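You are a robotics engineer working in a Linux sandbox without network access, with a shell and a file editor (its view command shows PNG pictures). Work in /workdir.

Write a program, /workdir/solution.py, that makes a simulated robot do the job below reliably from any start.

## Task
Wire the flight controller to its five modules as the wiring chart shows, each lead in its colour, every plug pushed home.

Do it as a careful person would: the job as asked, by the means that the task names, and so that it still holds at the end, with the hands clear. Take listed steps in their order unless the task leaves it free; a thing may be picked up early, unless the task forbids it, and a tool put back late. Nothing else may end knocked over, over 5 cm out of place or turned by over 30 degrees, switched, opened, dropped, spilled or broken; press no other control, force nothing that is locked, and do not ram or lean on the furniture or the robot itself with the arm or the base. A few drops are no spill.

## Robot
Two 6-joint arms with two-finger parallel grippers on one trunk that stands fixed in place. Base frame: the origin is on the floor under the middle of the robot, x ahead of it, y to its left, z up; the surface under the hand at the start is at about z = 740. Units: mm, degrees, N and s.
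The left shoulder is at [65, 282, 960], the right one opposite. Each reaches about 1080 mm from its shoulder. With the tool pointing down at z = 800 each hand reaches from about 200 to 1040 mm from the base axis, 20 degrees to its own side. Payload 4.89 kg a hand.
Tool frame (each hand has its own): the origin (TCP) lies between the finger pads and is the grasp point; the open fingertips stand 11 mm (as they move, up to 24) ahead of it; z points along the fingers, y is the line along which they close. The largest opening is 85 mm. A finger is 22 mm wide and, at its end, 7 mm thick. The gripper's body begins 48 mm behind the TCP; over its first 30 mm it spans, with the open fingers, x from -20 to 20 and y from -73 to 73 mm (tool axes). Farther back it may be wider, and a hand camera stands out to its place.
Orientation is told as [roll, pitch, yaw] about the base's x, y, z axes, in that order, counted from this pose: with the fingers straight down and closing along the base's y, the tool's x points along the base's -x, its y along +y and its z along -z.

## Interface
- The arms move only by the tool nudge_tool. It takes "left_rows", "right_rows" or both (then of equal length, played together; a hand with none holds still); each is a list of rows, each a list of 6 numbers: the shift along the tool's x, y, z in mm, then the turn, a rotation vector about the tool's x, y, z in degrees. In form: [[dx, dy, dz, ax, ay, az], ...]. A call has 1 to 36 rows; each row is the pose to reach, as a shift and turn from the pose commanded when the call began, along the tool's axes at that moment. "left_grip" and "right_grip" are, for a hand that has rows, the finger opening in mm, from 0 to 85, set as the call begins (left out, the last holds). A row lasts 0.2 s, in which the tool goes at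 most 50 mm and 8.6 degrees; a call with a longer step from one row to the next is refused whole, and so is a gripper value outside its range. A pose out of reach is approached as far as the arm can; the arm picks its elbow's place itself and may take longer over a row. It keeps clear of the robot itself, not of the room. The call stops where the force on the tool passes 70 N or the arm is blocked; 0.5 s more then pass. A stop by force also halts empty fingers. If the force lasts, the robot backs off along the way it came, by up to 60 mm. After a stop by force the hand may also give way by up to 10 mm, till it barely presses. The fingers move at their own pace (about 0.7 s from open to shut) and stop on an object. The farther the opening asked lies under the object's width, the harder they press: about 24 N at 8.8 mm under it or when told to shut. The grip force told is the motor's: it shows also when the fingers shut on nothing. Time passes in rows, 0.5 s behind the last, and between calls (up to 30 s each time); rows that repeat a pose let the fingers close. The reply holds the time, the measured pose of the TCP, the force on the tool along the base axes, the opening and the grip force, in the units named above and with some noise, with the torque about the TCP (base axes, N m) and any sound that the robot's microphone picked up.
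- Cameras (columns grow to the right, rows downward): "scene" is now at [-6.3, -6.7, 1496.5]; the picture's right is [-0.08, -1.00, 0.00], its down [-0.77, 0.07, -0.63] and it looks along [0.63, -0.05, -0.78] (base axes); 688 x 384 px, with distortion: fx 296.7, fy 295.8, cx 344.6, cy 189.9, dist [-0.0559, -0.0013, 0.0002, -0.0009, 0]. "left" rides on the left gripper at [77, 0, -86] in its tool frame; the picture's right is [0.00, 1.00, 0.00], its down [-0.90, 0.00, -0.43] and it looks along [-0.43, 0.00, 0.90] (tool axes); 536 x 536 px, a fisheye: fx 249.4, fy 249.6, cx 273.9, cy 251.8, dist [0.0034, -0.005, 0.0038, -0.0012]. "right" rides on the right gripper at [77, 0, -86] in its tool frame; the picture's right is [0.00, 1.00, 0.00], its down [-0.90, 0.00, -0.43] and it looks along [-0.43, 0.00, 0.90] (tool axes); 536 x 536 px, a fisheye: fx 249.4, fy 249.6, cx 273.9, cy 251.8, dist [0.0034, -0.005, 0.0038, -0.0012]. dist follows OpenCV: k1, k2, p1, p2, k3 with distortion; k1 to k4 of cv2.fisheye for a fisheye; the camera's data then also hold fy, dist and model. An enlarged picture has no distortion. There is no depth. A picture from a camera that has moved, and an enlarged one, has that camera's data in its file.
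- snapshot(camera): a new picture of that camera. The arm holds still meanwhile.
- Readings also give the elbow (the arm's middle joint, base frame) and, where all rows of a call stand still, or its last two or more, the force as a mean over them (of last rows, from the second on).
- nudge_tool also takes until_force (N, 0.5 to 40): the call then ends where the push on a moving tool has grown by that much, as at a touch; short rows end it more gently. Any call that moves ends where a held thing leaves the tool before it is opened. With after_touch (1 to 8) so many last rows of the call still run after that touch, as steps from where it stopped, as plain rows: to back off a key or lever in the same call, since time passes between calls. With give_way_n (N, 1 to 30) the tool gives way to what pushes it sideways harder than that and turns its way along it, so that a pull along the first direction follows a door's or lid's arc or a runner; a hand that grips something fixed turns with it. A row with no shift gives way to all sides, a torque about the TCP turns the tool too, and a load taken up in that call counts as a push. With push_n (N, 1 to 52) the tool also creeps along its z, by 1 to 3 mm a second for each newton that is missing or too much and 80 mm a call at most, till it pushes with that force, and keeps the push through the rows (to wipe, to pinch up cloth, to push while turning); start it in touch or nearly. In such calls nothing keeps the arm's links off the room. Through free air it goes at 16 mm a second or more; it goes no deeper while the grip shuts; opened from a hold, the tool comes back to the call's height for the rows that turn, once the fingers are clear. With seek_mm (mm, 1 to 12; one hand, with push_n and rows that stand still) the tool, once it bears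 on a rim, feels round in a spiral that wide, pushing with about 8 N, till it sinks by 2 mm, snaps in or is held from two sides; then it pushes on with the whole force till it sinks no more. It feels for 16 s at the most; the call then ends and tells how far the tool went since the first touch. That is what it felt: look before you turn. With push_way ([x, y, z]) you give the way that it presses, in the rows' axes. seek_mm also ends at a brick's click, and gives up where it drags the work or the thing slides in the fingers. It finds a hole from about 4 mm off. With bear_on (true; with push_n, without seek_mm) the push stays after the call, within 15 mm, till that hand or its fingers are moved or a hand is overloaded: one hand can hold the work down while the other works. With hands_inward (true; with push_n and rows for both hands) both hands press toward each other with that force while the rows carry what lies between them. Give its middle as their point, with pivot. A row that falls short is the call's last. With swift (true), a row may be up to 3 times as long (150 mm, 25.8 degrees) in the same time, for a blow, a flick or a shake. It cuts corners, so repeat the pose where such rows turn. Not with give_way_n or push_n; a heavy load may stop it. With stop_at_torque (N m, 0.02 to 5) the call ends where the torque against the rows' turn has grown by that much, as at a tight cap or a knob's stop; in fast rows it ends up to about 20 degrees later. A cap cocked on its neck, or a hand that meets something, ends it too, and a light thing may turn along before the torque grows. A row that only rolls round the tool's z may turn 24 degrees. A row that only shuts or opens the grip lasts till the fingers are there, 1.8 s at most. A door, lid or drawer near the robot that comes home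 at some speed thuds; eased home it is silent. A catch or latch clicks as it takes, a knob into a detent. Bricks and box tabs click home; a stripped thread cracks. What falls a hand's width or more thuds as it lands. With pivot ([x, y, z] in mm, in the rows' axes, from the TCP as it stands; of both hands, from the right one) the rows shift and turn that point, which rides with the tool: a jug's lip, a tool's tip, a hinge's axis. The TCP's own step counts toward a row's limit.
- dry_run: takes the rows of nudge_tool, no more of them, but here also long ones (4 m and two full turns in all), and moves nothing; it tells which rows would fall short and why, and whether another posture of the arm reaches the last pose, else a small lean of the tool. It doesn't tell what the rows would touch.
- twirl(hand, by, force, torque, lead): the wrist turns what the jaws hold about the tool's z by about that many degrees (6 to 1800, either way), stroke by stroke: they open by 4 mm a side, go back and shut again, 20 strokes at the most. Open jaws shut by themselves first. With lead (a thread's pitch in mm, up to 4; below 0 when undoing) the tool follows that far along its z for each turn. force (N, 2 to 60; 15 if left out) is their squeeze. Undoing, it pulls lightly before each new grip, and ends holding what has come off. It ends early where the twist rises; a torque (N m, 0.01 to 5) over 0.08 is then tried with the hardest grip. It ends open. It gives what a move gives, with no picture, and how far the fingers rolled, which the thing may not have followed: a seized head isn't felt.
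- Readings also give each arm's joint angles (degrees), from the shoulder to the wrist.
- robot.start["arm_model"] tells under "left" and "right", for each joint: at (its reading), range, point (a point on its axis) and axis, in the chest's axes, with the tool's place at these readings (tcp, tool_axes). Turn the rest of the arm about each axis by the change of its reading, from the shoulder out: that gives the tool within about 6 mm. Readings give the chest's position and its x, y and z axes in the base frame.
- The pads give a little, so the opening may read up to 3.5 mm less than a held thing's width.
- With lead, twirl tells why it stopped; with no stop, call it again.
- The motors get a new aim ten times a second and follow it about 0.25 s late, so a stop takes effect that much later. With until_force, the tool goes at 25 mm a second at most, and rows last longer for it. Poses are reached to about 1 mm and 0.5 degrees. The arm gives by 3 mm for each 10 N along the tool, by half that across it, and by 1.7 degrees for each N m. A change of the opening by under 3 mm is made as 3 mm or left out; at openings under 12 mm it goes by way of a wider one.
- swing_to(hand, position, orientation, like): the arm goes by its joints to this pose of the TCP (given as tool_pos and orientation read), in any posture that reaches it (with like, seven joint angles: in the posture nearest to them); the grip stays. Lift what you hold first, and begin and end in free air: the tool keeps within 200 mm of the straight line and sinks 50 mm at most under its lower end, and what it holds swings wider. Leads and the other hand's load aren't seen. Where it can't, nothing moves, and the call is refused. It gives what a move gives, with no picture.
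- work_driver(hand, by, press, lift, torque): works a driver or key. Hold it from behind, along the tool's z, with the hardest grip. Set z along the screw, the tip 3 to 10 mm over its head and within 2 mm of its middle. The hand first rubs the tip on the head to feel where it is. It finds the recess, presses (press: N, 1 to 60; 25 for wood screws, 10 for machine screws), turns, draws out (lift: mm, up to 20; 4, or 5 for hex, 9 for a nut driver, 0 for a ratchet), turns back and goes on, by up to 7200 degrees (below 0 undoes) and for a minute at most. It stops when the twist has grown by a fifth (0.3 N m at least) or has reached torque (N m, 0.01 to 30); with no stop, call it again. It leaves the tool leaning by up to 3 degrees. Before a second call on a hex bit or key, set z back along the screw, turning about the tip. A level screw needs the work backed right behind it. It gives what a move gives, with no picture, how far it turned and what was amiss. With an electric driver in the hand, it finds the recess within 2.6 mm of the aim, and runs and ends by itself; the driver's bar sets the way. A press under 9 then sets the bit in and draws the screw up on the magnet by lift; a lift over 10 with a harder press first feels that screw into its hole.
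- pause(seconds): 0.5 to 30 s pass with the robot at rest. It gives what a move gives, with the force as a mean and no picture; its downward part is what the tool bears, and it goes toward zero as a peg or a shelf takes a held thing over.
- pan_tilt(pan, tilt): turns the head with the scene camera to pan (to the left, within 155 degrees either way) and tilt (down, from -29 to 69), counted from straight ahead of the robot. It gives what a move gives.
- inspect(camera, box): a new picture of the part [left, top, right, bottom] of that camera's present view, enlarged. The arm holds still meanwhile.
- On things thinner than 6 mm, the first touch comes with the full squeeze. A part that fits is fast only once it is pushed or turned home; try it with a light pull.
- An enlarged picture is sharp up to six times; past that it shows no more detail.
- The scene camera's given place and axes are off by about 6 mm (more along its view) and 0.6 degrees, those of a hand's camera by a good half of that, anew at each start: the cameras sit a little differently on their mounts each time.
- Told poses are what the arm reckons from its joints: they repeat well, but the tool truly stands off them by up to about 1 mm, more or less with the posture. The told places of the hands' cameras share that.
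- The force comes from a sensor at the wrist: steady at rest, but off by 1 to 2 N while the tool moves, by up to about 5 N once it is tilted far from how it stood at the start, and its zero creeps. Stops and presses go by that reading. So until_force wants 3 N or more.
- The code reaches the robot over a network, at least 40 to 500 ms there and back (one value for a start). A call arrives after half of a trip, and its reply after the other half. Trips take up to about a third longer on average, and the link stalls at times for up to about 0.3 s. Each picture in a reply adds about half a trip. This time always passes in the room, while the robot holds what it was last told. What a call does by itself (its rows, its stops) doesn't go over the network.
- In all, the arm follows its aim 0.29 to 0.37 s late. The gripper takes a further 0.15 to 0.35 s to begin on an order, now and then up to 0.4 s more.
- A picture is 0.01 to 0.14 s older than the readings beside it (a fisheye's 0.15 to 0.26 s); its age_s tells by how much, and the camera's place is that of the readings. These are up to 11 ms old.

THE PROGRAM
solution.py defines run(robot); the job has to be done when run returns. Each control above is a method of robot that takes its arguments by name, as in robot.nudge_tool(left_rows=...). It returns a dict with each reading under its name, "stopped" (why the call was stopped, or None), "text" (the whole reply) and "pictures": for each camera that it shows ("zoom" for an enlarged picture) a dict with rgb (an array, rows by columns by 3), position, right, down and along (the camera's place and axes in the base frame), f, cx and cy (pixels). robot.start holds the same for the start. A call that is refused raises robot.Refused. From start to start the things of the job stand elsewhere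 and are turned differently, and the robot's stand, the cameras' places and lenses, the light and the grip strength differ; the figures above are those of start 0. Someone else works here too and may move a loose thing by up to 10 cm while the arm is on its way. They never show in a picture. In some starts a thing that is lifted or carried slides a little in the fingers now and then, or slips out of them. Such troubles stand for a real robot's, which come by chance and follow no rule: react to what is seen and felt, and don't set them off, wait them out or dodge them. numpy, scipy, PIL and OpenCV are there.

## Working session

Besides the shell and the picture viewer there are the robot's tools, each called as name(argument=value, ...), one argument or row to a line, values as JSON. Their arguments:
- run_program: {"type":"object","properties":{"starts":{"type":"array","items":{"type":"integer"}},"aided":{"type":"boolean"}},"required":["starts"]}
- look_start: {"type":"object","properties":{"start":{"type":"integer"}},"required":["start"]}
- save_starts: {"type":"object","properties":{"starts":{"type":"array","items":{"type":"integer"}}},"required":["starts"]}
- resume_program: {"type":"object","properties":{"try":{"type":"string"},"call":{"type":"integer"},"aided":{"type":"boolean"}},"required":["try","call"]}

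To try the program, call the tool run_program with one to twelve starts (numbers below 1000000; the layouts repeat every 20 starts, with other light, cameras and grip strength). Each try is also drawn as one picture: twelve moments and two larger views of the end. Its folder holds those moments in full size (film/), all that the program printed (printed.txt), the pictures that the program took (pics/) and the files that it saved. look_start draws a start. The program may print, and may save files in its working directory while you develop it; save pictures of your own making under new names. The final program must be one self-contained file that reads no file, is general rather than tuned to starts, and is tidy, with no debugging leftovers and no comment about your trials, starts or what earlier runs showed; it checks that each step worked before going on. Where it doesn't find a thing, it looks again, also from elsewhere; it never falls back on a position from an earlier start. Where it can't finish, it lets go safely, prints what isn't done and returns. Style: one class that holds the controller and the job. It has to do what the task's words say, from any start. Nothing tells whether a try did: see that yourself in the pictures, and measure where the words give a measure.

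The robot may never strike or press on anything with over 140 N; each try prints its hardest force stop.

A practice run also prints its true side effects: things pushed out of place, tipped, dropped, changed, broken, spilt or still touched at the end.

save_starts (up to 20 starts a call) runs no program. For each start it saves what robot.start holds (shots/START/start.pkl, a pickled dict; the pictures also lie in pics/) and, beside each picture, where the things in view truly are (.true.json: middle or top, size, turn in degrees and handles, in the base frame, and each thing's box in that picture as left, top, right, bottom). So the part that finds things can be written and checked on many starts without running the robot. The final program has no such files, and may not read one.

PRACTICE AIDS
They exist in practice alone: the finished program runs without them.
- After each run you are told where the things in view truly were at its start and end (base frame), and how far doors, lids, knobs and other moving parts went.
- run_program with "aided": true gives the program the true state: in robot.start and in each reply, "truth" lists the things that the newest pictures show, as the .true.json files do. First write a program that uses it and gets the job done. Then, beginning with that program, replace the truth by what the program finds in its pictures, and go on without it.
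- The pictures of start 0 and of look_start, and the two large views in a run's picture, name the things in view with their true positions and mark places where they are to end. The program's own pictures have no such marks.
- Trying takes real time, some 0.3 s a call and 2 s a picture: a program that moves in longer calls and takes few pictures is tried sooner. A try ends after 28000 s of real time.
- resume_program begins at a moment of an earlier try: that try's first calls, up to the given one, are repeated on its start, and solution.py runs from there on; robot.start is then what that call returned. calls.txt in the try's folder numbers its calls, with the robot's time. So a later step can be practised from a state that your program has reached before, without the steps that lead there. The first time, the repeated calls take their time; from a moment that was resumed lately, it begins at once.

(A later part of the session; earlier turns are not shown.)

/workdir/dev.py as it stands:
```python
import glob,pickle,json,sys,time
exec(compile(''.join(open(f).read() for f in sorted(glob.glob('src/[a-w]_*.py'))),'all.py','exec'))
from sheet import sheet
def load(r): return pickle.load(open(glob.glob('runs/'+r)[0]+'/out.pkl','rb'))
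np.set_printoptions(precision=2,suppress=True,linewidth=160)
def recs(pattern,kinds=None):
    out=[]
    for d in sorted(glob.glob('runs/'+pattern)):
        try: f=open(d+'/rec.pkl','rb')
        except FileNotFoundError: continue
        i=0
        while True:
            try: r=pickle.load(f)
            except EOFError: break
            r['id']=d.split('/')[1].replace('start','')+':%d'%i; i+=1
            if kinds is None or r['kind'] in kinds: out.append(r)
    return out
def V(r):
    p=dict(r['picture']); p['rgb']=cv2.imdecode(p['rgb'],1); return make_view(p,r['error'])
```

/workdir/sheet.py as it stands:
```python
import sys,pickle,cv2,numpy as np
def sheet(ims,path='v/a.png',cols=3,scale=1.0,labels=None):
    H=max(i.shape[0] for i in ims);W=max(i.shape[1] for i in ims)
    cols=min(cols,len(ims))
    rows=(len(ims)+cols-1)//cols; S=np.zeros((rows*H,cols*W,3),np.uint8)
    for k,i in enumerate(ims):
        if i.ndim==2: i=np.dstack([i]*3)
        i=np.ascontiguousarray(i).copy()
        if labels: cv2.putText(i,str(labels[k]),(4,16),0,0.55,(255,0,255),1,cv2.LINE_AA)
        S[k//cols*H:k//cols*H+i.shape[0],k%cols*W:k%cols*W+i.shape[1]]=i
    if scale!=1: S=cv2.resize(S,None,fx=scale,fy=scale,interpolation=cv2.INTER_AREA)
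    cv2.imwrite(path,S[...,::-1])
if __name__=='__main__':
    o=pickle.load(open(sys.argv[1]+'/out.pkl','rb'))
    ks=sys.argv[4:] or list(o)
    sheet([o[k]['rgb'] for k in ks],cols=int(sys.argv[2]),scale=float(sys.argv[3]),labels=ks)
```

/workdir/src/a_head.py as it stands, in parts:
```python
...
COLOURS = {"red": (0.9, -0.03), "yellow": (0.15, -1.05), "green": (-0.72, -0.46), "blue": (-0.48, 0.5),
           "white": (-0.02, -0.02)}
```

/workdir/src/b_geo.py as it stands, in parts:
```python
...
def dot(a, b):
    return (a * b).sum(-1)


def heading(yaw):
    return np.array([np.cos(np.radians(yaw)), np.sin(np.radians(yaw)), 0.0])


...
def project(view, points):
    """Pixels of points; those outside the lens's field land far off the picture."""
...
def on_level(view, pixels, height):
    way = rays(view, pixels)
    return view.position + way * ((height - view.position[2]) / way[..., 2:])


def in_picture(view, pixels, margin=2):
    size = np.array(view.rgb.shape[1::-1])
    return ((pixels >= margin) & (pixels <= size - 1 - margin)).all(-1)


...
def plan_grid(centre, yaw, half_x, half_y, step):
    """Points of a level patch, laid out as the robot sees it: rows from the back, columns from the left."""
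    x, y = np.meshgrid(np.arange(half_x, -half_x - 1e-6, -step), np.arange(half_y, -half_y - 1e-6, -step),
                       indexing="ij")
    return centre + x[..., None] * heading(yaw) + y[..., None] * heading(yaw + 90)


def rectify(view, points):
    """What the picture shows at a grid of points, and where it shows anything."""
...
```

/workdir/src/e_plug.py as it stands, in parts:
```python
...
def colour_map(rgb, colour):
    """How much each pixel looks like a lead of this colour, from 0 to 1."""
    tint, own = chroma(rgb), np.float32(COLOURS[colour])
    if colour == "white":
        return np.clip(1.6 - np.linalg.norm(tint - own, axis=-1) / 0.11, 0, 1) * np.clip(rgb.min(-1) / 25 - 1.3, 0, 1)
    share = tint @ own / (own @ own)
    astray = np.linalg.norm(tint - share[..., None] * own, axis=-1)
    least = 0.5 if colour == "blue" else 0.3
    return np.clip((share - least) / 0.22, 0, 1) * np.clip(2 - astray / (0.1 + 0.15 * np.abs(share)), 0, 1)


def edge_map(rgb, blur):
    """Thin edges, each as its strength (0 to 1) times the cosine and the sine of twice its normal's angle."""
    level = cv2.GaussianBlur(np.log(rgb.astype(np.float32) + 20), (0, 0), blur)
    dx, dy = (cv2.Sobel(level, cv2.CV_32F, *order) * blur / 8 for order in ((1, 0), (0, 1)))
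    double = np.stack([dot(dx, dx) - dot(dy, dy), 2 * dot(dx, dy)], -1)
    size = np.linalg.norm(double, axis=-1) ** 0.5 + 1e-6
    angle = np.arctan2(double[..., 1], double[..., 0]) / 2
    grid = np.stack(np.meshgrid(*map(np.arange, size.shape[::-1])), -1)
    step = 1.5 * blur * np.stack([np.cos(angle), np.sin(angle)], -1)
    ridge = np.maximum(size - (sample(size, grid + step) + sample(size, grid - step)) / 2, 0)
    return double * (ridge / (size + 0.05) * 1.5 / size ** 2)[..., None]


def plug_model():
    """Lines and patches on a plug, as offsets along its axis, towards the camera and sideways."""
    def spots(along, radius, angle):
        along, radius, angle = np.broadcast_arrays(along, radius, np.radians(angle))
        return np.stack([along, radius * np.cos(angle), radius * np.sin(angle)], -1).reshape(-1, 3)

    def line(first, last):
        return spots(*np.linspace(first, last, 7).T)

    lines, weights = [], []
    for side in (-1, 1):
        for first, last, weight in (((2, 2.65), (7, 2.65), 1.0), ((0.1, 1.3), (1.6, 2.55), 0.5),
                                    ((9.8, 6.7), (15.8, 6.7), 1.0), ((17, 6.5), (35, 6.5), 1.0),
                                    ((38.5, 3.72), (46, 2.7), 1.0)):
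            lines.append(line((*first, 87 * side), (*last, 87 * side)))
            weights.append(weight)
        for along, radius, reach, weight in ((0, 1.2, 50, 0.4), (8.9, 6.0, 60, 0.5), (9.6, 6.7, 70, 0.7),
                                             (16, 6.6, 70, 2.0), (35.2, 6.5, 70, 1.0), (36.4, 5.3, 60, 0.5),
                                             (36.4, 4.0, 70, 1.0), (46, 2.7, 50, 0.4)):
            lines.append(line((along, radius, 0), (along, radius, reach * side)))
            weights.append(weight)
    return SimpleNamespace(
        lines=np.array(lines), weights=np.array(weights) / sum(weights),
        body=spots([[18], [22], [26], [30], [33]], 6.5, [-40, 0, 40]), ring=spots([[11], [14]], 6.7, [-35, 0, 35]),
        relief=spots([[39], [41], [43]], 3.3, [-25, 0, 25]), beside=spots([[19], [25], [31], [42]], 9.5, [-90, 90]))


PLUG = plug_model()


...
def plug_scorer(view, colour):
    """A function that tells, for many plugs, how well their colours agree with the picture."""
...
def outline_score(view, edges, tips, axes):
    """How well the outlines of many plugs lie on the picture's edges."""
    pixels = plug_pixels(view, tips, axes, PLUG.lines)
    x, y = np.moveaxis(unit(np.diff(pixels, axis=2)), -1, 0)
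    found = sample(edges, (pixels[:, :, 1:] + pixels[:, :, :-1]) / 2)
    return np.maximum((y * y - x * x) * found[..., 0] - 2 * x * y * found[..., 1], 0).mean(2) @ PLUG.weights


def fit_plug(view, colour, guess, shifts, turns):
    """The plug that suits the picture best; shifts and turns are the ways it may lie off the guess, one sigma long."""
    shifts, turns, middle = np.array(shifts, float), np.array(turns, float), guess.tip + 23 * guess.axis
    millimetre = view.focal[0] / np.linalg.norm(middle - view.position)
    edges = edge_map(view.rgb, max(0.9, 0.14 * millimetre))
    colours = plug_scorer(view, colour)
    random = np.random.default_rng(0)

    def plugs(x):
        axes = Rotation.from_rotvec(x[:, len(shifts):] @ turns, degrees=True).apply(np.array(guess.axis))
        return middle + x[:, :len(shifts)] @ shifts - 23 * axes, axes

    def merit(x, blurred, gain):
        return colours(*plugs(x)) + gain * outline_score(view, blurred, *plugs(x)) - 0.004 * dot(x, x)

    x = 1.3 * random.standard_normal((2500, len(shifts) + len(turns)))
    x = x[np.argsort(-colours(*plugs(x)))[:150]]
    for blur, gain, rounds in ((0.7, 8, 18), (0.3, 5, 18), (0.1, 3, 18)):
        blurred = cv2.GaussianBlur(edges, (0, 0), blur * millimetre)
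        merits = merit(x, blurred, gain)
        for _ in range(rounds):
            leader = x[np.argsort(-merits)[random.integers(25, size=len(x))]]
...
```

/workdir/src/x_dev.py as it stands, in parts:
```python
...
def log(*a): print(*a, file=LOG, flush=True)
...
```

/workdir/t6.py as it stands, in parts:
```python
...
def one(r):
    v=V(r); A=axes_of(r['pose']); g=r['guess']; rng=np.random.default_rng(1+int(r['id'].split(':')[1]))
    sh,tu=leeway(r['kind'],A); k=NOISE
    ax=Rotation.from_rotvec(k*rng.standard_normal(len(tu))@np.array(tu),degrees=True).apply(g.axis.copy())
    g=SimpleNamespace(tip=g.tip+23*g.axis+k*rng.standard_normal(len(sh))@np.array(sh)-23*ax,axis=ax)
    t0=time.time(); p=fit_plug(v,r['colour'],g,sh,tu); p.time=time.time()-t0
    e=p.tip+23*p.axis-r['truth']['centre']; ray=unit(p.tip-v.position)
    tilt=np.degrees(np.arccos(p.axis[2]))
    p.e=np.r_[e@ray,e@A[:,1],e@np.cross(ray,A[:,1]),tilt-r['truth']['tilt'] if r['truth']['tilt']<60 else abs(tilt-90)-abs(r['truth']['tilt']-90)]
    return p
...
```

```bash
cd /workdir && python3 - <<'E'
s=open('/workdir/src/e_plug.py').read()
a=s.index('        for first, last, weight in'); b=s.index('    return SimpleNamespace(\n        lines=')
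s=s[:a]+'''        for first, last, weight in (((2.2, 2.75), (6, 2.75), 1.0), ((0.1, 1.4), (1.6, 2.65), 0.5),
                                    ((10.2, 7.0), (16.3, 7.0), 1.0), ((17.5, 6.75), (36, 6.75), 1.0),
                                    ((39.5, 3.95), (48, 2.8), 1.0)):
            lines.append(line((*first, 87 * side), (*last, 87 * side)))
            weights.append(weight)
        for along, radius, reach, weight in ((0.05, 1.3, 50, 0.4), (9.3, 6.3, 60, 0.5), (10.0, 7.0, 70, 0.7),
                                             (16.6, 6.85, 70, 2.0), (36.6, 6.75, 70, 1.0), (37.8, 5.55, 60, 0.5),
                                             (37.9, 4.15, 70, 1.0), (48.2, 2.8, 50, 0.4)):
            lines.append(line((along, radius, 0), (along, radius, reach * side)))
            weights.append(weight)
'''+s[b:]
s=s.replace("[[18], [22], [26], [30], [33]], 6.5","[[19], [23], [27], [31], [34]], 6.75").replace("[[11], [14]], 6.7","[[11.5], [14.5]], 7.0").replace("[[39], [41], [43]], 3.3","[[40], [42], [44]], 3.5")
s=s.replace('''        return np.clip(1.6 - np.linalg.norm(tint - own, axis=-1) / 0.11, 0, 1) * np.clip(rgb.min(-1) / 25 - 1.3, 0, 1)
''','''        return np.clip(1.8 - np.linalg.norm(tint - own, axis=-1) / 0.11, 0, 1)
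''')
s=s.replace('''    def merit(x, blurred, gain):
        return colours(*plugs(x)) + gain * outline_score(view, blurred, *plugs(x)) - 0.004 * dot(x, x)

    x = 1.3 * random.standard_normal((2500, len(shifts) + len(turns)))
    x = x[np.argsort(-colours(*plugs(x)))[:150]]
    for blur, gain, rounds in ((0.7, 8, 18), (0.3, 5, 18), (0.1, 3, 18)):
        blurred = cv2.GaussianBlur(edges, (0, 0), blur * millimetre)
        merits = merit(x, blurred, gain)
''','''    def merit(x, blurred, gain):
        return trust * colours(*plugs(x)) + gain * outline_score(view, blurred, *plugs(x)) - 0.004 * dot(x, x)

    x = 1.2 * random.standard_normal((3000, len(shifts) + len(turns)))
    for blur, gain, rounds in ((0.7, 8, 14), (0.3, 5, 20), (0.1, 3, 20)):
        blurred = cv2.GaussianBlur(edges, (0, 0), blur * millimetre)
        x = x[np.argsort(-merit(x, blurred, gain))[:160]]
        merits = merit(x, blurred, gain)
''')
s=s.replace("    random = np.random.default_rng(0)\n","    trust = TRUST if colour == \"white\" else 1.0\n    random = np.random.default_rng(0)\n")
s=s.replace("PLUG = plug_model()","PLUG = plug_model()\nTRUST = 0.2")
open('/workdir/src/e_plug.py','w').write(s)
E
sed -i 's/e=p.tip+23\*p.axis-r/e=p.tip+23.5*p.axis-r/' t6.py; python3 t6.py '01[34]*' held,hanging,lying,swinging 0.6
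```

```text
held red 50 med [ 1.12 -0.04  1.16  0.09] 90% [1.92 0.7  2.06 0.87] max [2.13 1.26 2.57 2.3 ] col [0.65 0.99] out [0.23 0.31]
held yellow 40 med [1.02 0.19 0.93 0.2 ] 90% [1.97 0.86 1.73 0.73] max [2.57 1.32 2.24 1.4 ] col [1. 1.] out [0.25 0.31]
held green 42 med [ 1.15 -0.07  1.09  0.1 ] 90% [1.91 0.83 1.68 0.88] max [2.91 1.19 2.   2.66] col [0.49 1.  ] out [0.22 0.31]
held blue 44 med [ 0.9   0.02  1.26 -0.02] 90% [1.61 1.08 1.73 0.54] max [2.55 1.65 2.75 0.99] col [0.69 1.  ] out [0.17 0.32]
held white 44 med [0.89 0.01 0.91 0.12] 90% [1.72 0.74 1.6  0.61] max [2.31 1.09 2.05 0.93] col [0.33 0.5 ] out [0.22 0.28]
hanging red 22 med [1.7  0.24 1.08 0.23] 90% [2.65 1.09 1.59 0.57] max [3.71 1.16 1.75 0.61] col [0.7 1. ] out [0.27 0.33]
hanging yellow 20 med [ 2.47 -0.06  1.25  0.51] 90% [3.75 0.95 1.86 0.73] max [4.33 1.25 1.98 0.86] col [1. 1.] out [0.23 0.29]
hanging green 22 med [ 2.34 -0.04  0.82  0.55] 90% [3.26 1.15 1.35 0.67] max [4.17 1.77 1.72 0.78] col [1. 1.] out [0.26 0.31]
hanging blue 22 med [1.41 0.23 1.07 0.37] 90% [2.6  1.12 1.65 0.5 ] max [2.98 1.82 2.87 0.82] col [1. 1.] out [0.28 0.35]
hanging white 22 med [ 0.23 -0.01  0.96  0.1 ] 90% [0.95 0.56 1.43 0.3 ] max [1.58 1.   1.74 0.5 ] col [0.9 1. ] out [0.25 0.28]
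lying red 12 med [1.17 0.11 0.9  0.17] 90% [1.43 0.71 1.97 0.3 ] max [1.46 0.92 2.8  0.61] col [1. 1.] out [0.19 0.22]
lying yellow 10 med [ 0.88 -0.4   0.38  0.35] 90% [1.74 1.29 1.35 0.58] max [1.86 1.34 1.39 0.86] col [1. 1.] out [0.19 0.22]
lying green 12 med [ 1.4  -0.37  0.49  0.26] 90% [1.66 1.11 1.44 0.51] max [1.93 1.41 1.65 0.63] col [1. 1.] out [0.21 0.23]
lying blue 12 med [1.17 0.09 0.88 0.17] 90% [1.37 0.71 1.72 0.58] max [1.88 0.73 3.23 0.75] col [1. 1.] out [0.19 0.22]
lying white 11 med [ 0.74 -0.    0.56  0.69] 90% [1.11 1.16 1.45 0.87] max [1.47 1.35 1.52 1.01] col [0.88 1.  ] out [0.2  0.25]
swinging red 22 med [3.93 0.32 0.94 0.68] 90% [5.61 1.1  2.   1.03] max [53.78  1.34  6.25  1.82] col [0.55 1.  ] out [0.1  0.36]
swinging yellow 20 med [ 5.3  -0.09  1.2   1.07] 90% [7.3  0.96 1.95 1.71] max [9.45 1.19 2.15 1.97] col [1. 1.] out [0.26 0.32]
swinging green 22 med [ 5.25 -0.1   0.98  0.94] 90% [6.75 1.27 1.96 1.35] max [8.26 1.74 2.25 1.49] col [1. 1.] out [0.3  0.36]
swinging blue 22 med [3.19 0.04 1.16 0.53] 90% [4.92 1.36 2.   0.85] max [8.75 4.72 4.06 0.99] col [0.96 1.  ] out [0.31 0.39]
swinging white 22 med [ 0.93 -0.14  1.05  0.23] 90% [3.56 0.92 1.59 0.55] max [ 8.66 15.28  5.62  1.12] col [0.91 1.  ] out [0.28 0.34]
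time 0.38350793362631036
```

View /workdir/v/a.png

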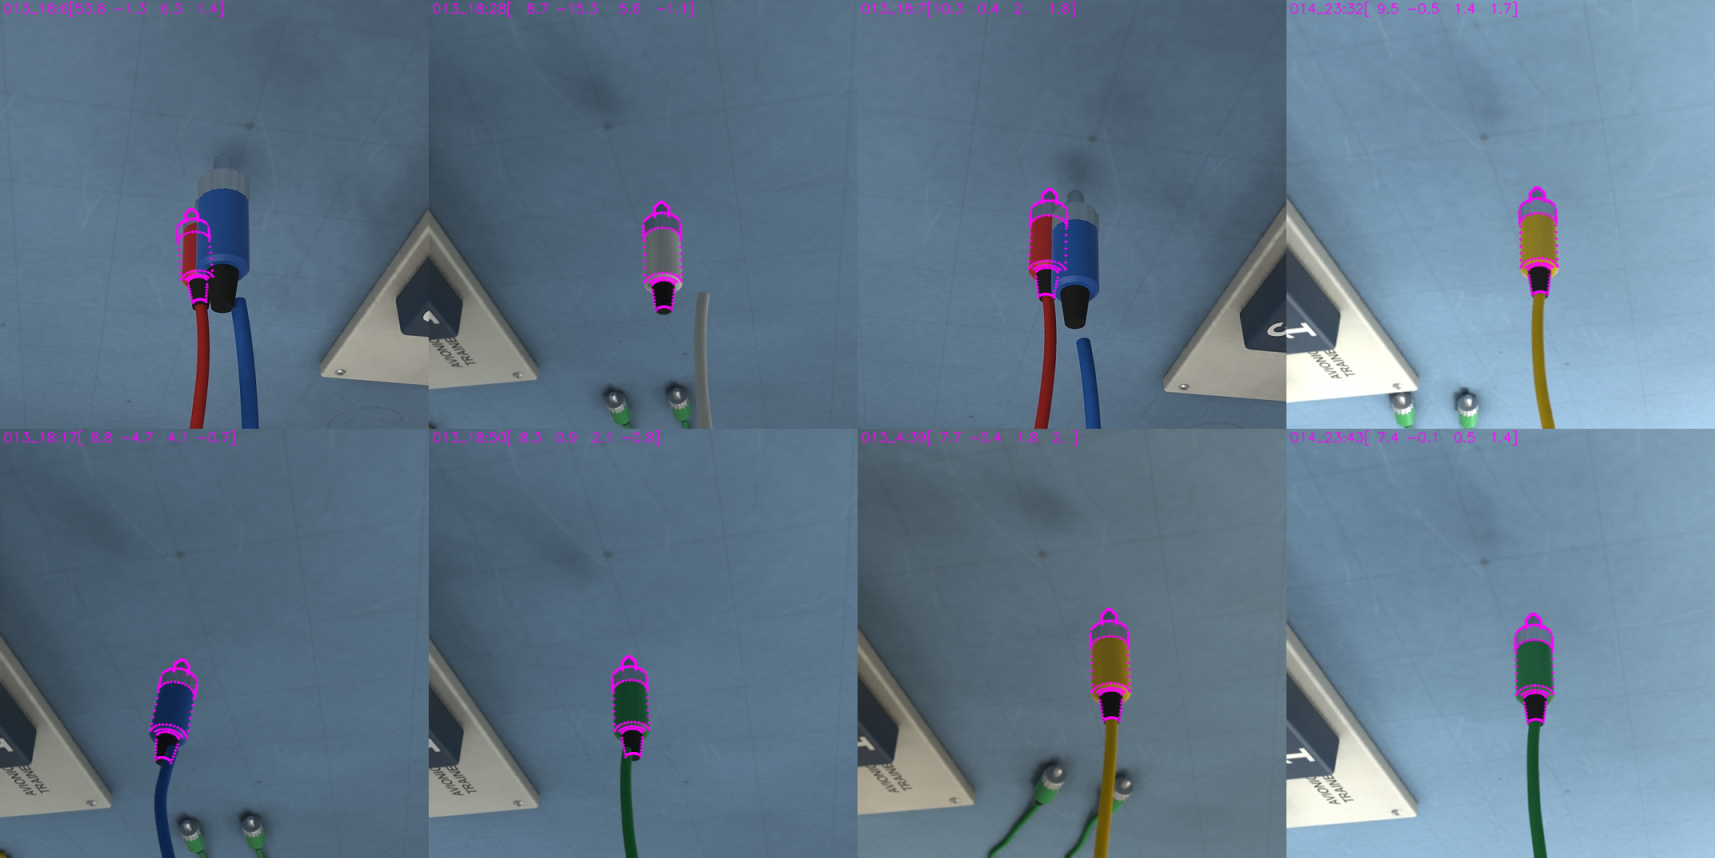

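```bash
cd /workdir && python3 - <<'E'
s=open('/workdir/src/e_plug.py').read()
s=s.replace('''    level = cv2.GaussianBlur(np.log(rgb.astype(np.float32) + 20), (0, 0), blur)
    dx, dy = (cv2.Sobel(level, cv2.CV_32F, *order) * blur / 8 for order in ((1, 0), (0, 1)))
''','''    level = cv2.GaussianBlur(rgb.astype(np.float32), (0, 0), blur)
    light = cv2.GaussianBlur(level, (0, 0), 5 * blur) + 20
    dx, dy = (cv2.Sobel(level, cv2.CV_32F, *order) * blur / 8 / light for order in ((1, 0), (0, 1)))
''')
s=s.replace("\nTRUST = 0.2","").replace("TRUST if","0.2 if")
s+='''

def lying_plugs(view, grid, colour):
    """Plugs of one colour that lie on the level of a grid, the clearest first."""
    image, seen = rectify(view, grid)
    bright = image.max(-1)
    thick = cv2.blur(colour_map(image, colour).astype(np.float32), (5, 5)) > 0.55
    by_dark = cv2.erode(bright, np.ones((21, 21))) < 0.6 * cv2.blur(bright, (5, 5))
    places = grid[thick & by_dark & seen & (np.indices(seen.shape).sum(0) % 2 == 0)]
    if not len(places):
        return []
    score = plug_scorer(view, colour)
    ways = np.array([heading(yaw) for yaw in range(0, 360, 15)])
    scores = np.array([score(places - 26.5 * way, np.tile(way, (len(places), 1))) for way in ways])
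    plugs = []
    while scores.max() > 0.58 and len(plugs) < 6:
        way, place = np.unravel_index(scores.argmax(), scores.shape)
        plugs.append(SimpleNamespace(tip=places[place] - 26.5 * ways[way], axis=ways[way], colour=scores.max()))
        scores[:, np.linalg.norm(places - places[place], axis=1) < 12] = 0
    return plugs
'''
open('/workdir/src/e_plug.py','w').write(s)
E
sed -i 's/e=p.tip+23.5\*p.axis-r/e=p.tip+22.5*p.axis-r/' t6.py
cat > t8.py <<'E'
exec(open('dev.py').read())
from multiprocessing import Pool
cv2.setNumThreads(1)
def one(r):
    v=V(r); side=1 if v.centre[0]>344 else -1
    mid=on_level(v,[344,191],746.); side=np.sign(mid[1]-r['origin'][1])
    grid=plan_grid(r['origin']+[65,260*side,-28],0,320,280,1.5); out=[]; t0=time.time()
    for c in COLOURS:
        P=lying_plugs(v,grid,c)
        T=[np.array(t['centre']) for t in r['truth'] if t['name']==c+' plug']
        for p in P:
            d=min([np.linalg.norm(p.tip+22.5*p.axis-t) for t in T]+[999])
            up=any(np.linalg.norm(project(v,p.tip+22.5*p.axis)-project(v,t))<12 and t[2]>750 for t in T)
            f=fit_plug(v,c,p,np.diag([2,2,.5]),[[0,0,8]])
            out.append(('up' if up else 'hit' if d<8 else 'false',c,p.colour,f.outline,min([np.linalg.norm(f.tip+22.5*f.axis-t) for t in T]+[999]),r['id'],(p.tip+22*p.axis-r['origin']).round()))
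        for t in T:
            if t[2]<750 and (t[1]-r['origin'][1])*side>0 and in_picture(v,project(v,t),20) and not any(np.linalg.norm(p.tip+22.5*p.axis-t)<8 for p in P): out.append(('miss',c,0,0,0,r['id'],t-r['origin']))
    return out,time.time()-t0
if __name__=='__main__':
    R=recs(sys.argv[1],['survey'])[::int(sys.argv[2])]
    with Pool(2) as pool: O=pool.map(one,R)
    print('time',np.mean([o[1] for o in O])); O=sum([o[0] for o in O],[])
    for k in ('hit','false','up','miss'):
        for c in COLOURS:
            Q=[o for o in O if o[0]==k and o[1]==c]
            if Q: print(k,c,len(Q),'col',np.percentile([o[2] for o in Q],[0,5,50,100]),'out',np.percentile([o[3] for o in Q],[0,5,50,100]),'d',np.percentile([o[4] for o in Q],[50,100]))
    for o in [o for o in O if o[0]=='miss'][:8]+sorted([o for o in O if o[0]=='false'],key=lambda o:-o[2])[:10]: print(o[0],o[1],round(o[2],2),round(o[3],2),*o[5:])
E
python3 t8.py '01[134]*' 3; python3 t6.py '01[34]*' held,hanging 0.6
cat > t9.py <<'E'
exec(open('dev.py').read())
ims=[];L=[]
for pat,side in (('014_start21',-1),('014_start23',-1),('013_start4',1),('014_start28',1),('013_start12',1),('014_start33',1),('014_start34',1),('011_start17',1),('013_start18',-1),('014_start28',-1)):
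    r=recs(pat,['survey'])[0 if side>0 else 1]; v=V(r)
    ims.append(rectify(v,plan_grid(r['origin']+[70,310*side,-32],0,250,175,1))[0].astype(np.uint8)); L.append(pat)
sheet(ims,cols=5,labels=L)
E
python3 t9.py
```

```text
time 7.403620429039002
hit red 12 col [0.99 0.99 1.   1.  ] out [0.2  0.21 0.24 0.28] d [1.66 2.77]
hit yellow 41 col [0.71 0.96 0.99 1.  ] out [0.18 0.19 0.21 0.31] d [1.76 3.36]
hit green 50 col [0.95 0.97 1.   1.  ] out [0.17 0.19 0.23 0.32] d [1.57 2.62]
hit blue 23 col [0.96 0.97 0.99 1.  ] out [0.14 0.15 0.2  0.3 ] d [1.85 2.62]
hit white 43 col [0.78 0.83 0.98 1.  ] out [0.11 0.17 0.22 0.33] d [2.35 4.57]
false red 58 col [0.58 0.59 0.61 0.8 ] out [0.04 0.05 0.11 0.16] d [101.69 154.19]
false yellow 52 col [0.58 0.59 0.65 0.88] out [0.05 0.07 0.1  0.2 ] d [299.21 380.45]
false green 3 col [0.62 0.64 0.75 0.75] out [0.1  0.1  0.12 0.14] d [632.21 632.44]
false blue 48 col [0.58 0.61 0.68 0.78] out [0.06 0.11 0.15 0.23] d [301.5  459.97]
false white 247 col [0.73 0.75 0.86 0.99] out [0.08 0.11 0.15 0.25] d [250.35 525.2 ]
up red 95 col [0.58 0.65 0.8  0.97] out [0.04 0.06 0.12 0.21] d [58.73 70.73]
up yellow 14 col [0.64 0.66 0.77 0.99] out [0.07 0.09 0.1  0.17] d [60.3  67.28]
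up blue 34 col [0.59 0.6  0.79 1.  ] out [0.06 0.07 0.11 0.2 ] d [57.34 66.65]
up white 10 col [0.78 0.78 0.85 0.98] out [0.12 0.12 0.16 0.22] d [53.48 57.23]
miss yellow 2 col [0. 0. 0. 0.] out [0. 0. 0. 0.] d [0. 0.]
miss yellow 0 0 013_4:2 [167.92 154.27 -28.8 ]
miss yellow 0 0 013_4:35 [167.92 154.27 -28.8 ]
false white 0.99 0.16 014_27:25 [  6.  -4. -28.]
false white 0.99 0.16 013_4:14 [  2. -76. -28.]
false white 0.99 0.16 013_4:47 [  2. -76. -28.]
false white 0.99 0.16 014_27:13 [  4.  -5. -28.]
false white 0.98 0.16 013_18:36 [  2. -78. -28.]
false white 0.98 0.16 011_0:55 [  2.  36. -28.]
false white 0.98 0.14 013_18:3 [  2. -78. -28.]
false white 0.98 0.16 014_27:46 [  4.  -5. -28.]
false white 0.98 0.16 014_23:28 [  4.   4. -28.]
false white 0.98 0.16 013_18:24 [  1.  -5. -28.]
held red 50 med [ 1.45 -0.02  0.24  0.05] 90% [2.18 0.7  1.13 0.78] max [2.51 1.27 1.57 2.32] col [0.65 0.99] out [0.22 0.3 ]
held yellow 40 med [1.35 0.19 0.04 0.07] 90% [2.31 0.84 0.91 0.63] max [3.   1.32 1.65 1.49] col [1. 1.] out [0.25 0.3 ]
held green 42 med [ 1.4  -0.08  0.18  0.06] 90% [2.25 0.81 0.9  0.67] max [3.23 1.18 1.2  2.22] col [0.49 1.  ] out [0.21 0.3 ]
held blue 44 med [ 1.29  0.05  0.37 -0.04] 90% [2.05 1.08 1.05 0.54] max [3.02 1.63 1.86 0.95] col [0.69 1.  ] out [0.16 0.32]
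held white 44 med [ 1.29  0.02 -0.    0.04] 90% [2.21 0.74 1.04 0.57] max [2.65 1.08 1.67 0.79] col [0.33 0.5 ] out [0.22 0.28]
hanging red 22 med [2.12 0.27 0.27 0.16] 90% [2.87 1.07 0.82 0.54] max [3.77 1.16 0.99 0.6 ] col [0.7 1. ] out [0.27 0.33]
hanging yellow 20 med [ 2.51 -0.07  0.41  0.38] 90% [3.74 0.95 1.07 0.6 ] max [4.19 1.23 1.32 0.71] col [1. 1.] out [0.24 0.29]
hanging green 22 med [ 2.58 -0.06 -0.    0.47] 90% [3.68 1.16 0.81 0.59] max [4.5  1.76 0.95 0.63] col [1. 1.] out [0.26 0.31]
hanging blue 22 med [1.85 0.25 0.27 0.31] 90% [2.99 1.14 0.89 0.5 ] max [3.49 1.85 2.11 0.71] col [1. 1.] out [0.28 0.34]
hanging white 22 med [ 0.86 -0.04  0.12  0.08] 90% [1.4  0.59 0.86 0.29] max [1.92 0.98 1.56 0.56] col [0.9 1. ] out [0.25 0.28]
time 0.4393227311169229
```

View /workdir/v/a.png

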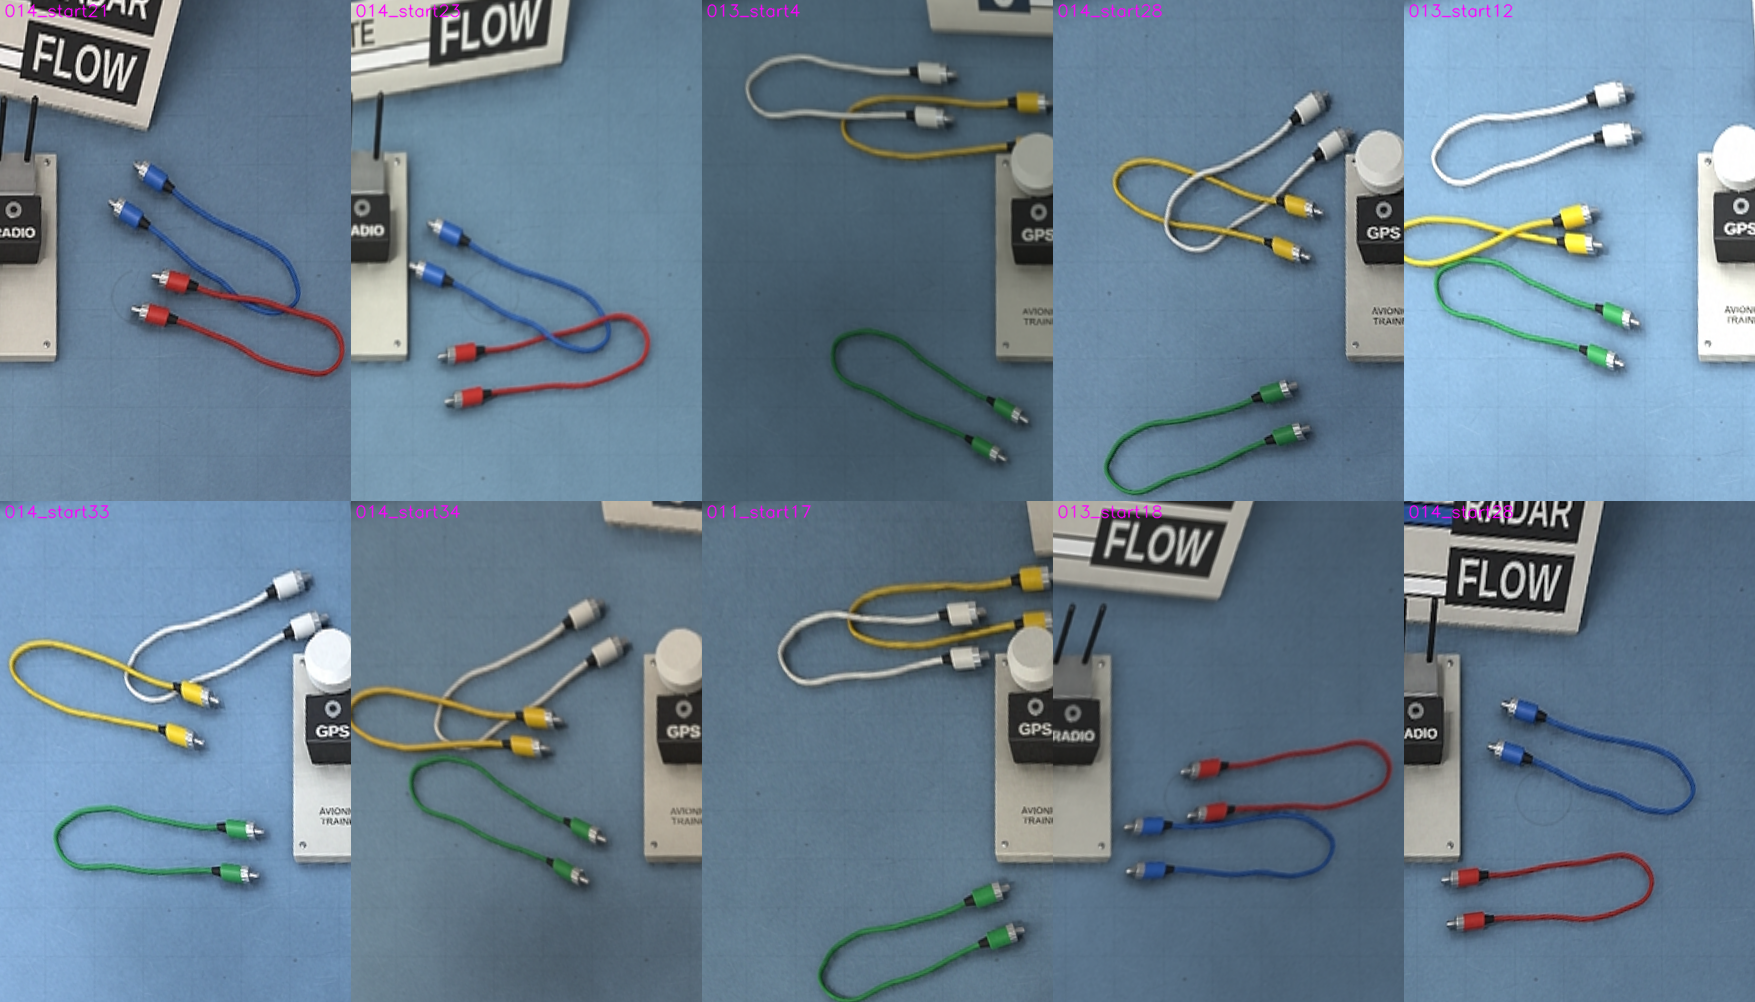

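```bash
cd /workdir && cat build.sh && wc -l src/*.py && cat src/a_head.py src/b_geo.py
```

```text
#!/bin/sh
# build.sh [extra parts...]
cd /workdir; cat src/[a-w]_*.py "$@" > solution.py; python3 -c "import solution"
   54 src/a_head.py
  126 src/b_geo.py
   74 src/c_board.py
   57 src/d_arm.py
  152 src/e_plug.py
  160 src/m_ctl.py
   43 src/n_setup.py
  157 src/p_job.py
   24 src/x_dev.py
   54 src/y_truth.py
  901 total
"""Wires the flight controller to its five modules as the chart shows.

One hand picks a lead up by a plug and lets it hang, the other hand takes the hanging plug, and each
hand then pushes its plug home, steered by its own camera.  Lengths are in mm, angles in degrees.
A pose is the six numbers x, y, z, roll, pitch, yaw.
"""
import itertools
from types import SimpleNamespace

import cv2
import numpy as np
from scipy.optimize import least_squares, linear_sum_assignment
from scipy.spatial.transform import Rotation

UP = np.array([0.0, 0.0, 1.0])
SIDE = {"left": 1, "right": -1}
OTHER = {"left": "right", "right": "left"}
TABLE_HEIGHT = 740.0

# The board's own frame: origin on the middle port, x to the back, y to the left, z up.
PORTS = np.array([[0.0, 72.0 - 36.0 * i, 0.0] for i in range(5)])
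MODULES = np.array([[78.0, 144.0 - 72.0 * i, 0.0] for i in range(5)])
SOCKETS = np.vstack([PORTS, MODULES])
SOCKET_HEIGHT = 35.0
SOCKET_RADIUS = 7.6
BOARD_BOXES = np.array([
    [[-2000, -2000, -99], [2000, 2000, -SOCKET_HEIGHT]],  # table
    [[-42, -190, -99], [158, 190, -28]],                  # plate
    [[-31, -92, -99], [27, 92, 0]],                       # controller
    [[50, -169, -99], [93, 169, 0]],                      # modules
    [[97, -170, -99], [152, 170, 20]],                    # their domes and housings
    [[120, -172, -99], [132, -116, 71]],                  # antennas
], float)

# A plug is told by its tip and by its axis, which runs from the tip to the cord.
PIN_LENGTH = 9.0
PLUG_WIDTH = 13.0
HANG_DROP = 377.0   # from a plug that is held level down to the tip of the plug that hangs from it
HANG_REACH = 93.0   # and how far behind the held tip it hangs

# The fingers hold a plug aslant, so that the camera sees it both on the table and over a socket.
LEVEL_PITCH = 55.0
UPRIGHT_PITCH = LEVEL_PITCH - 90.0
FINGER_CORNER = np.array([-11.0, 0.0, 24.0])
PAD_POINT = np.array([-1.0, 0.0, 15.0])
HAND_SPHERES = np.array([  # x, y, z and radius in the tool's frame
    [0, 13, 0, 12], [0, -13, 0, 12], [0, 24, -32, 16], [0, -24, -32, 16], [0, 30, -62, 24], [0, -30, -62, 24],
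    [0, 0, -80, 38], [0, 0, -120, 45], [0, 0, -180, 48], [80, 0, -92, 25], [52, 0, -112, 24], [-50, 0, -100, 22],
], float)
ARM_RADIUS = 60.0

# The leads' colours as log(red / green) and log(blue / green).
COLOURS = {"red": (0.9, -0.03), "yellow": (0.15, -1.05), "green": (-0.72, -0.46), "blue": (-0.48, 0.5),
           "white": (-0.02, -0.02)}

# ---------------------------------------------------------------- geometry and cameras

def unit(v):
    v = np.asarray(v, float)
    return v / np.maximum(np.linalg.norm(v, axis=-1, keepdims=True), 1e-9)


def dot(a, b):
    return (a * b).sum(-1)


def heading(yaw):
    return np.array([np.cos(np.radians(yaw)), np.sin(np.radians(yaw)), 0.0])


def azimuth(v):
    return float(np.degrees(np.arctan2(v[1], v[0])))


def turn_z(yaw):
    return Rotation.from_euler("z", yaw, degrees=True).as_matrix()


def axes_of(pose):
    """The tool's axes (columns) in a pose."""
    return Rotation.from_euler("xyz", np.asarray(pose)[..., -3:], degrees=True).as_matrix() * [-1.0, 1.0, -1.0]


def pose_with(tool_point, place, angles):
    """The pose with these angles in which a point of the tool is at a place."""
    return np.r_[place - axes_of(angles) @ tool_point, angles]


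def shifted(pose, shift):
    return pose + np.r_[shift, 0, 0, 0]


def raised(pose, height):
    return shifted(pose, height * UP)


def drawn_back(pose, length):
    return shifted(pose, -length * axes_of(pose)[:, 2])


def wound(pose, joints, side):
    """The pose with whole turns added to its yaw, so that it agrees with the first and the last joint."""
    turns = np.round((side * (joints[-1] - joints[0]) - pose[5]) / 360)
    return np.r_[pose[:5], pose[5] + 360 * turns]


def rows_to(start, poses):
    turns = Rotation.from_matrix(axes_of(start).T @ axes_of(poses)).as_rotvec(degrees=True)
    return np.c_[(poses[:, :3] - start[:3]) @ axes_of(start), turns]


def corners(centre, half):
    return centre + np.array(list(itertools.product((-1, 1), repeat=3))) * half


def make_view(picture, error=np.zeros(6)):
    """A picture with its camera; error is the mount's shift and turn in the camera's own axes."""
    told = Rotation.from_matrix(np.c_[picture["right"], picture["down"], picture["along"]]).as_matrix()
    return SimpleNamespace(
        picture=picture, rgb=picture["rgb"], centre=np.array([picture["cx"], picture["cy"]]),
        focal=np.array([picture["f"], picture.get("fy", picture["f"])]),
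        model=picture.get("model"), dist=picture.get("dist"),
        position=picture["position"] + told @ error[:3],
        axes=told @ Rotation.from_rotvec(error[3:], degrees=True).as_matrix())


def project(view, points):
    """Pixels of points; those outside the lens's field land far off the picture."""
    q = (np.asarray(points, float) - view.position) @ view.axes
    side = np.maximum(np.hypot(q[..., 0], q[..., 1]), 1e-9)
    angle = np.arctan2(side, q[..., 2])
    radius = angle if view.model == "fisheye" else np.tan(np.minimum(angle, 1.4))
    if view.model is not None:
        terms = view.dist if view.model == "fisheye" else view.dist[:2]
        radius = radius * (1 + sum(k * radius ** (2 * i + 2) for i, k in enumerate(terms)))
        radius = np.where(angle < 1.06, radius, 9.0)
    return view.centre + view.focal * q[..., :2] * (radius / side)[..., None]


def rays(view, pixels):
    """Directions of pixels in an enlarged picture."""
    flat = (np.asarray(pixels, float) - view.centre) / view.focal
    return unit(np.concatenate([flat, np.ones_like(flat[..., :1])], -1) @ view.axes.T)


def on_level(view, pixels, height):
    way = rays(view, pixels)
    return view.position + way * ((height - view.position[2]) / way[..., 2:])


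def in_picture(view, pixels, margin=2):
    size = np.array(view.rgb.shape[1::-1])
    return ((pixels >= margin) & (pixels <= size - 1 - margin)).all(-1)


def sample(image, pixels):
    """The image's values at pixels of any shape."""
    flat = np.asarray(pixels, np.float32).reshape(-1, 2)
    padded = np.resize(flat, (-(-len(flat) // 512), 512, 2))
    values = cv2.remap(image, padded, None, cv2.INTER_LINEAR, borderMode=cv2.BORDER_REPLICATE)
    return values.reshape(-1, *image.shape[2:])[:len(flat)].reshape(np.shape(pixels)[:-1] + image.shape[2:])


def plan_grid(centre, yaw, half_x, half_y, step):
    """Points of a level patch, laid out as the robot sees it: rows from the back, columns from the left."""
    x, y = np.meshgrid(np.arange(half_x, -half_x - 1e-6, -step), np.arange(half_y, -half_y - 1e-6, -step),
                       indexing="ij")
    return centre + x[..., None] * heading(yaw) + y[..., None] * heading(yaw + 90)


def rectify(view, points):
    """What the picture shows at a grid of points, and where it shows anything."""
    pixels = project(view, points)
    image = view.rgb.astype(np.float32)
    middle = tuple(n // 2 for n in pixels.shape[:2])
    spacing = np.linalg.norm(pixels[middle] - pixels[middle[0] - 1, middle[1] - 1]) / np.sqrt(2)
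    if 1.3 < spacing < 30:
        image = cv2.GaussianBlur(image, (0, 0), 0.4 * spacing)
    return sample(image, pixels), in_picture(view, pixels)
```

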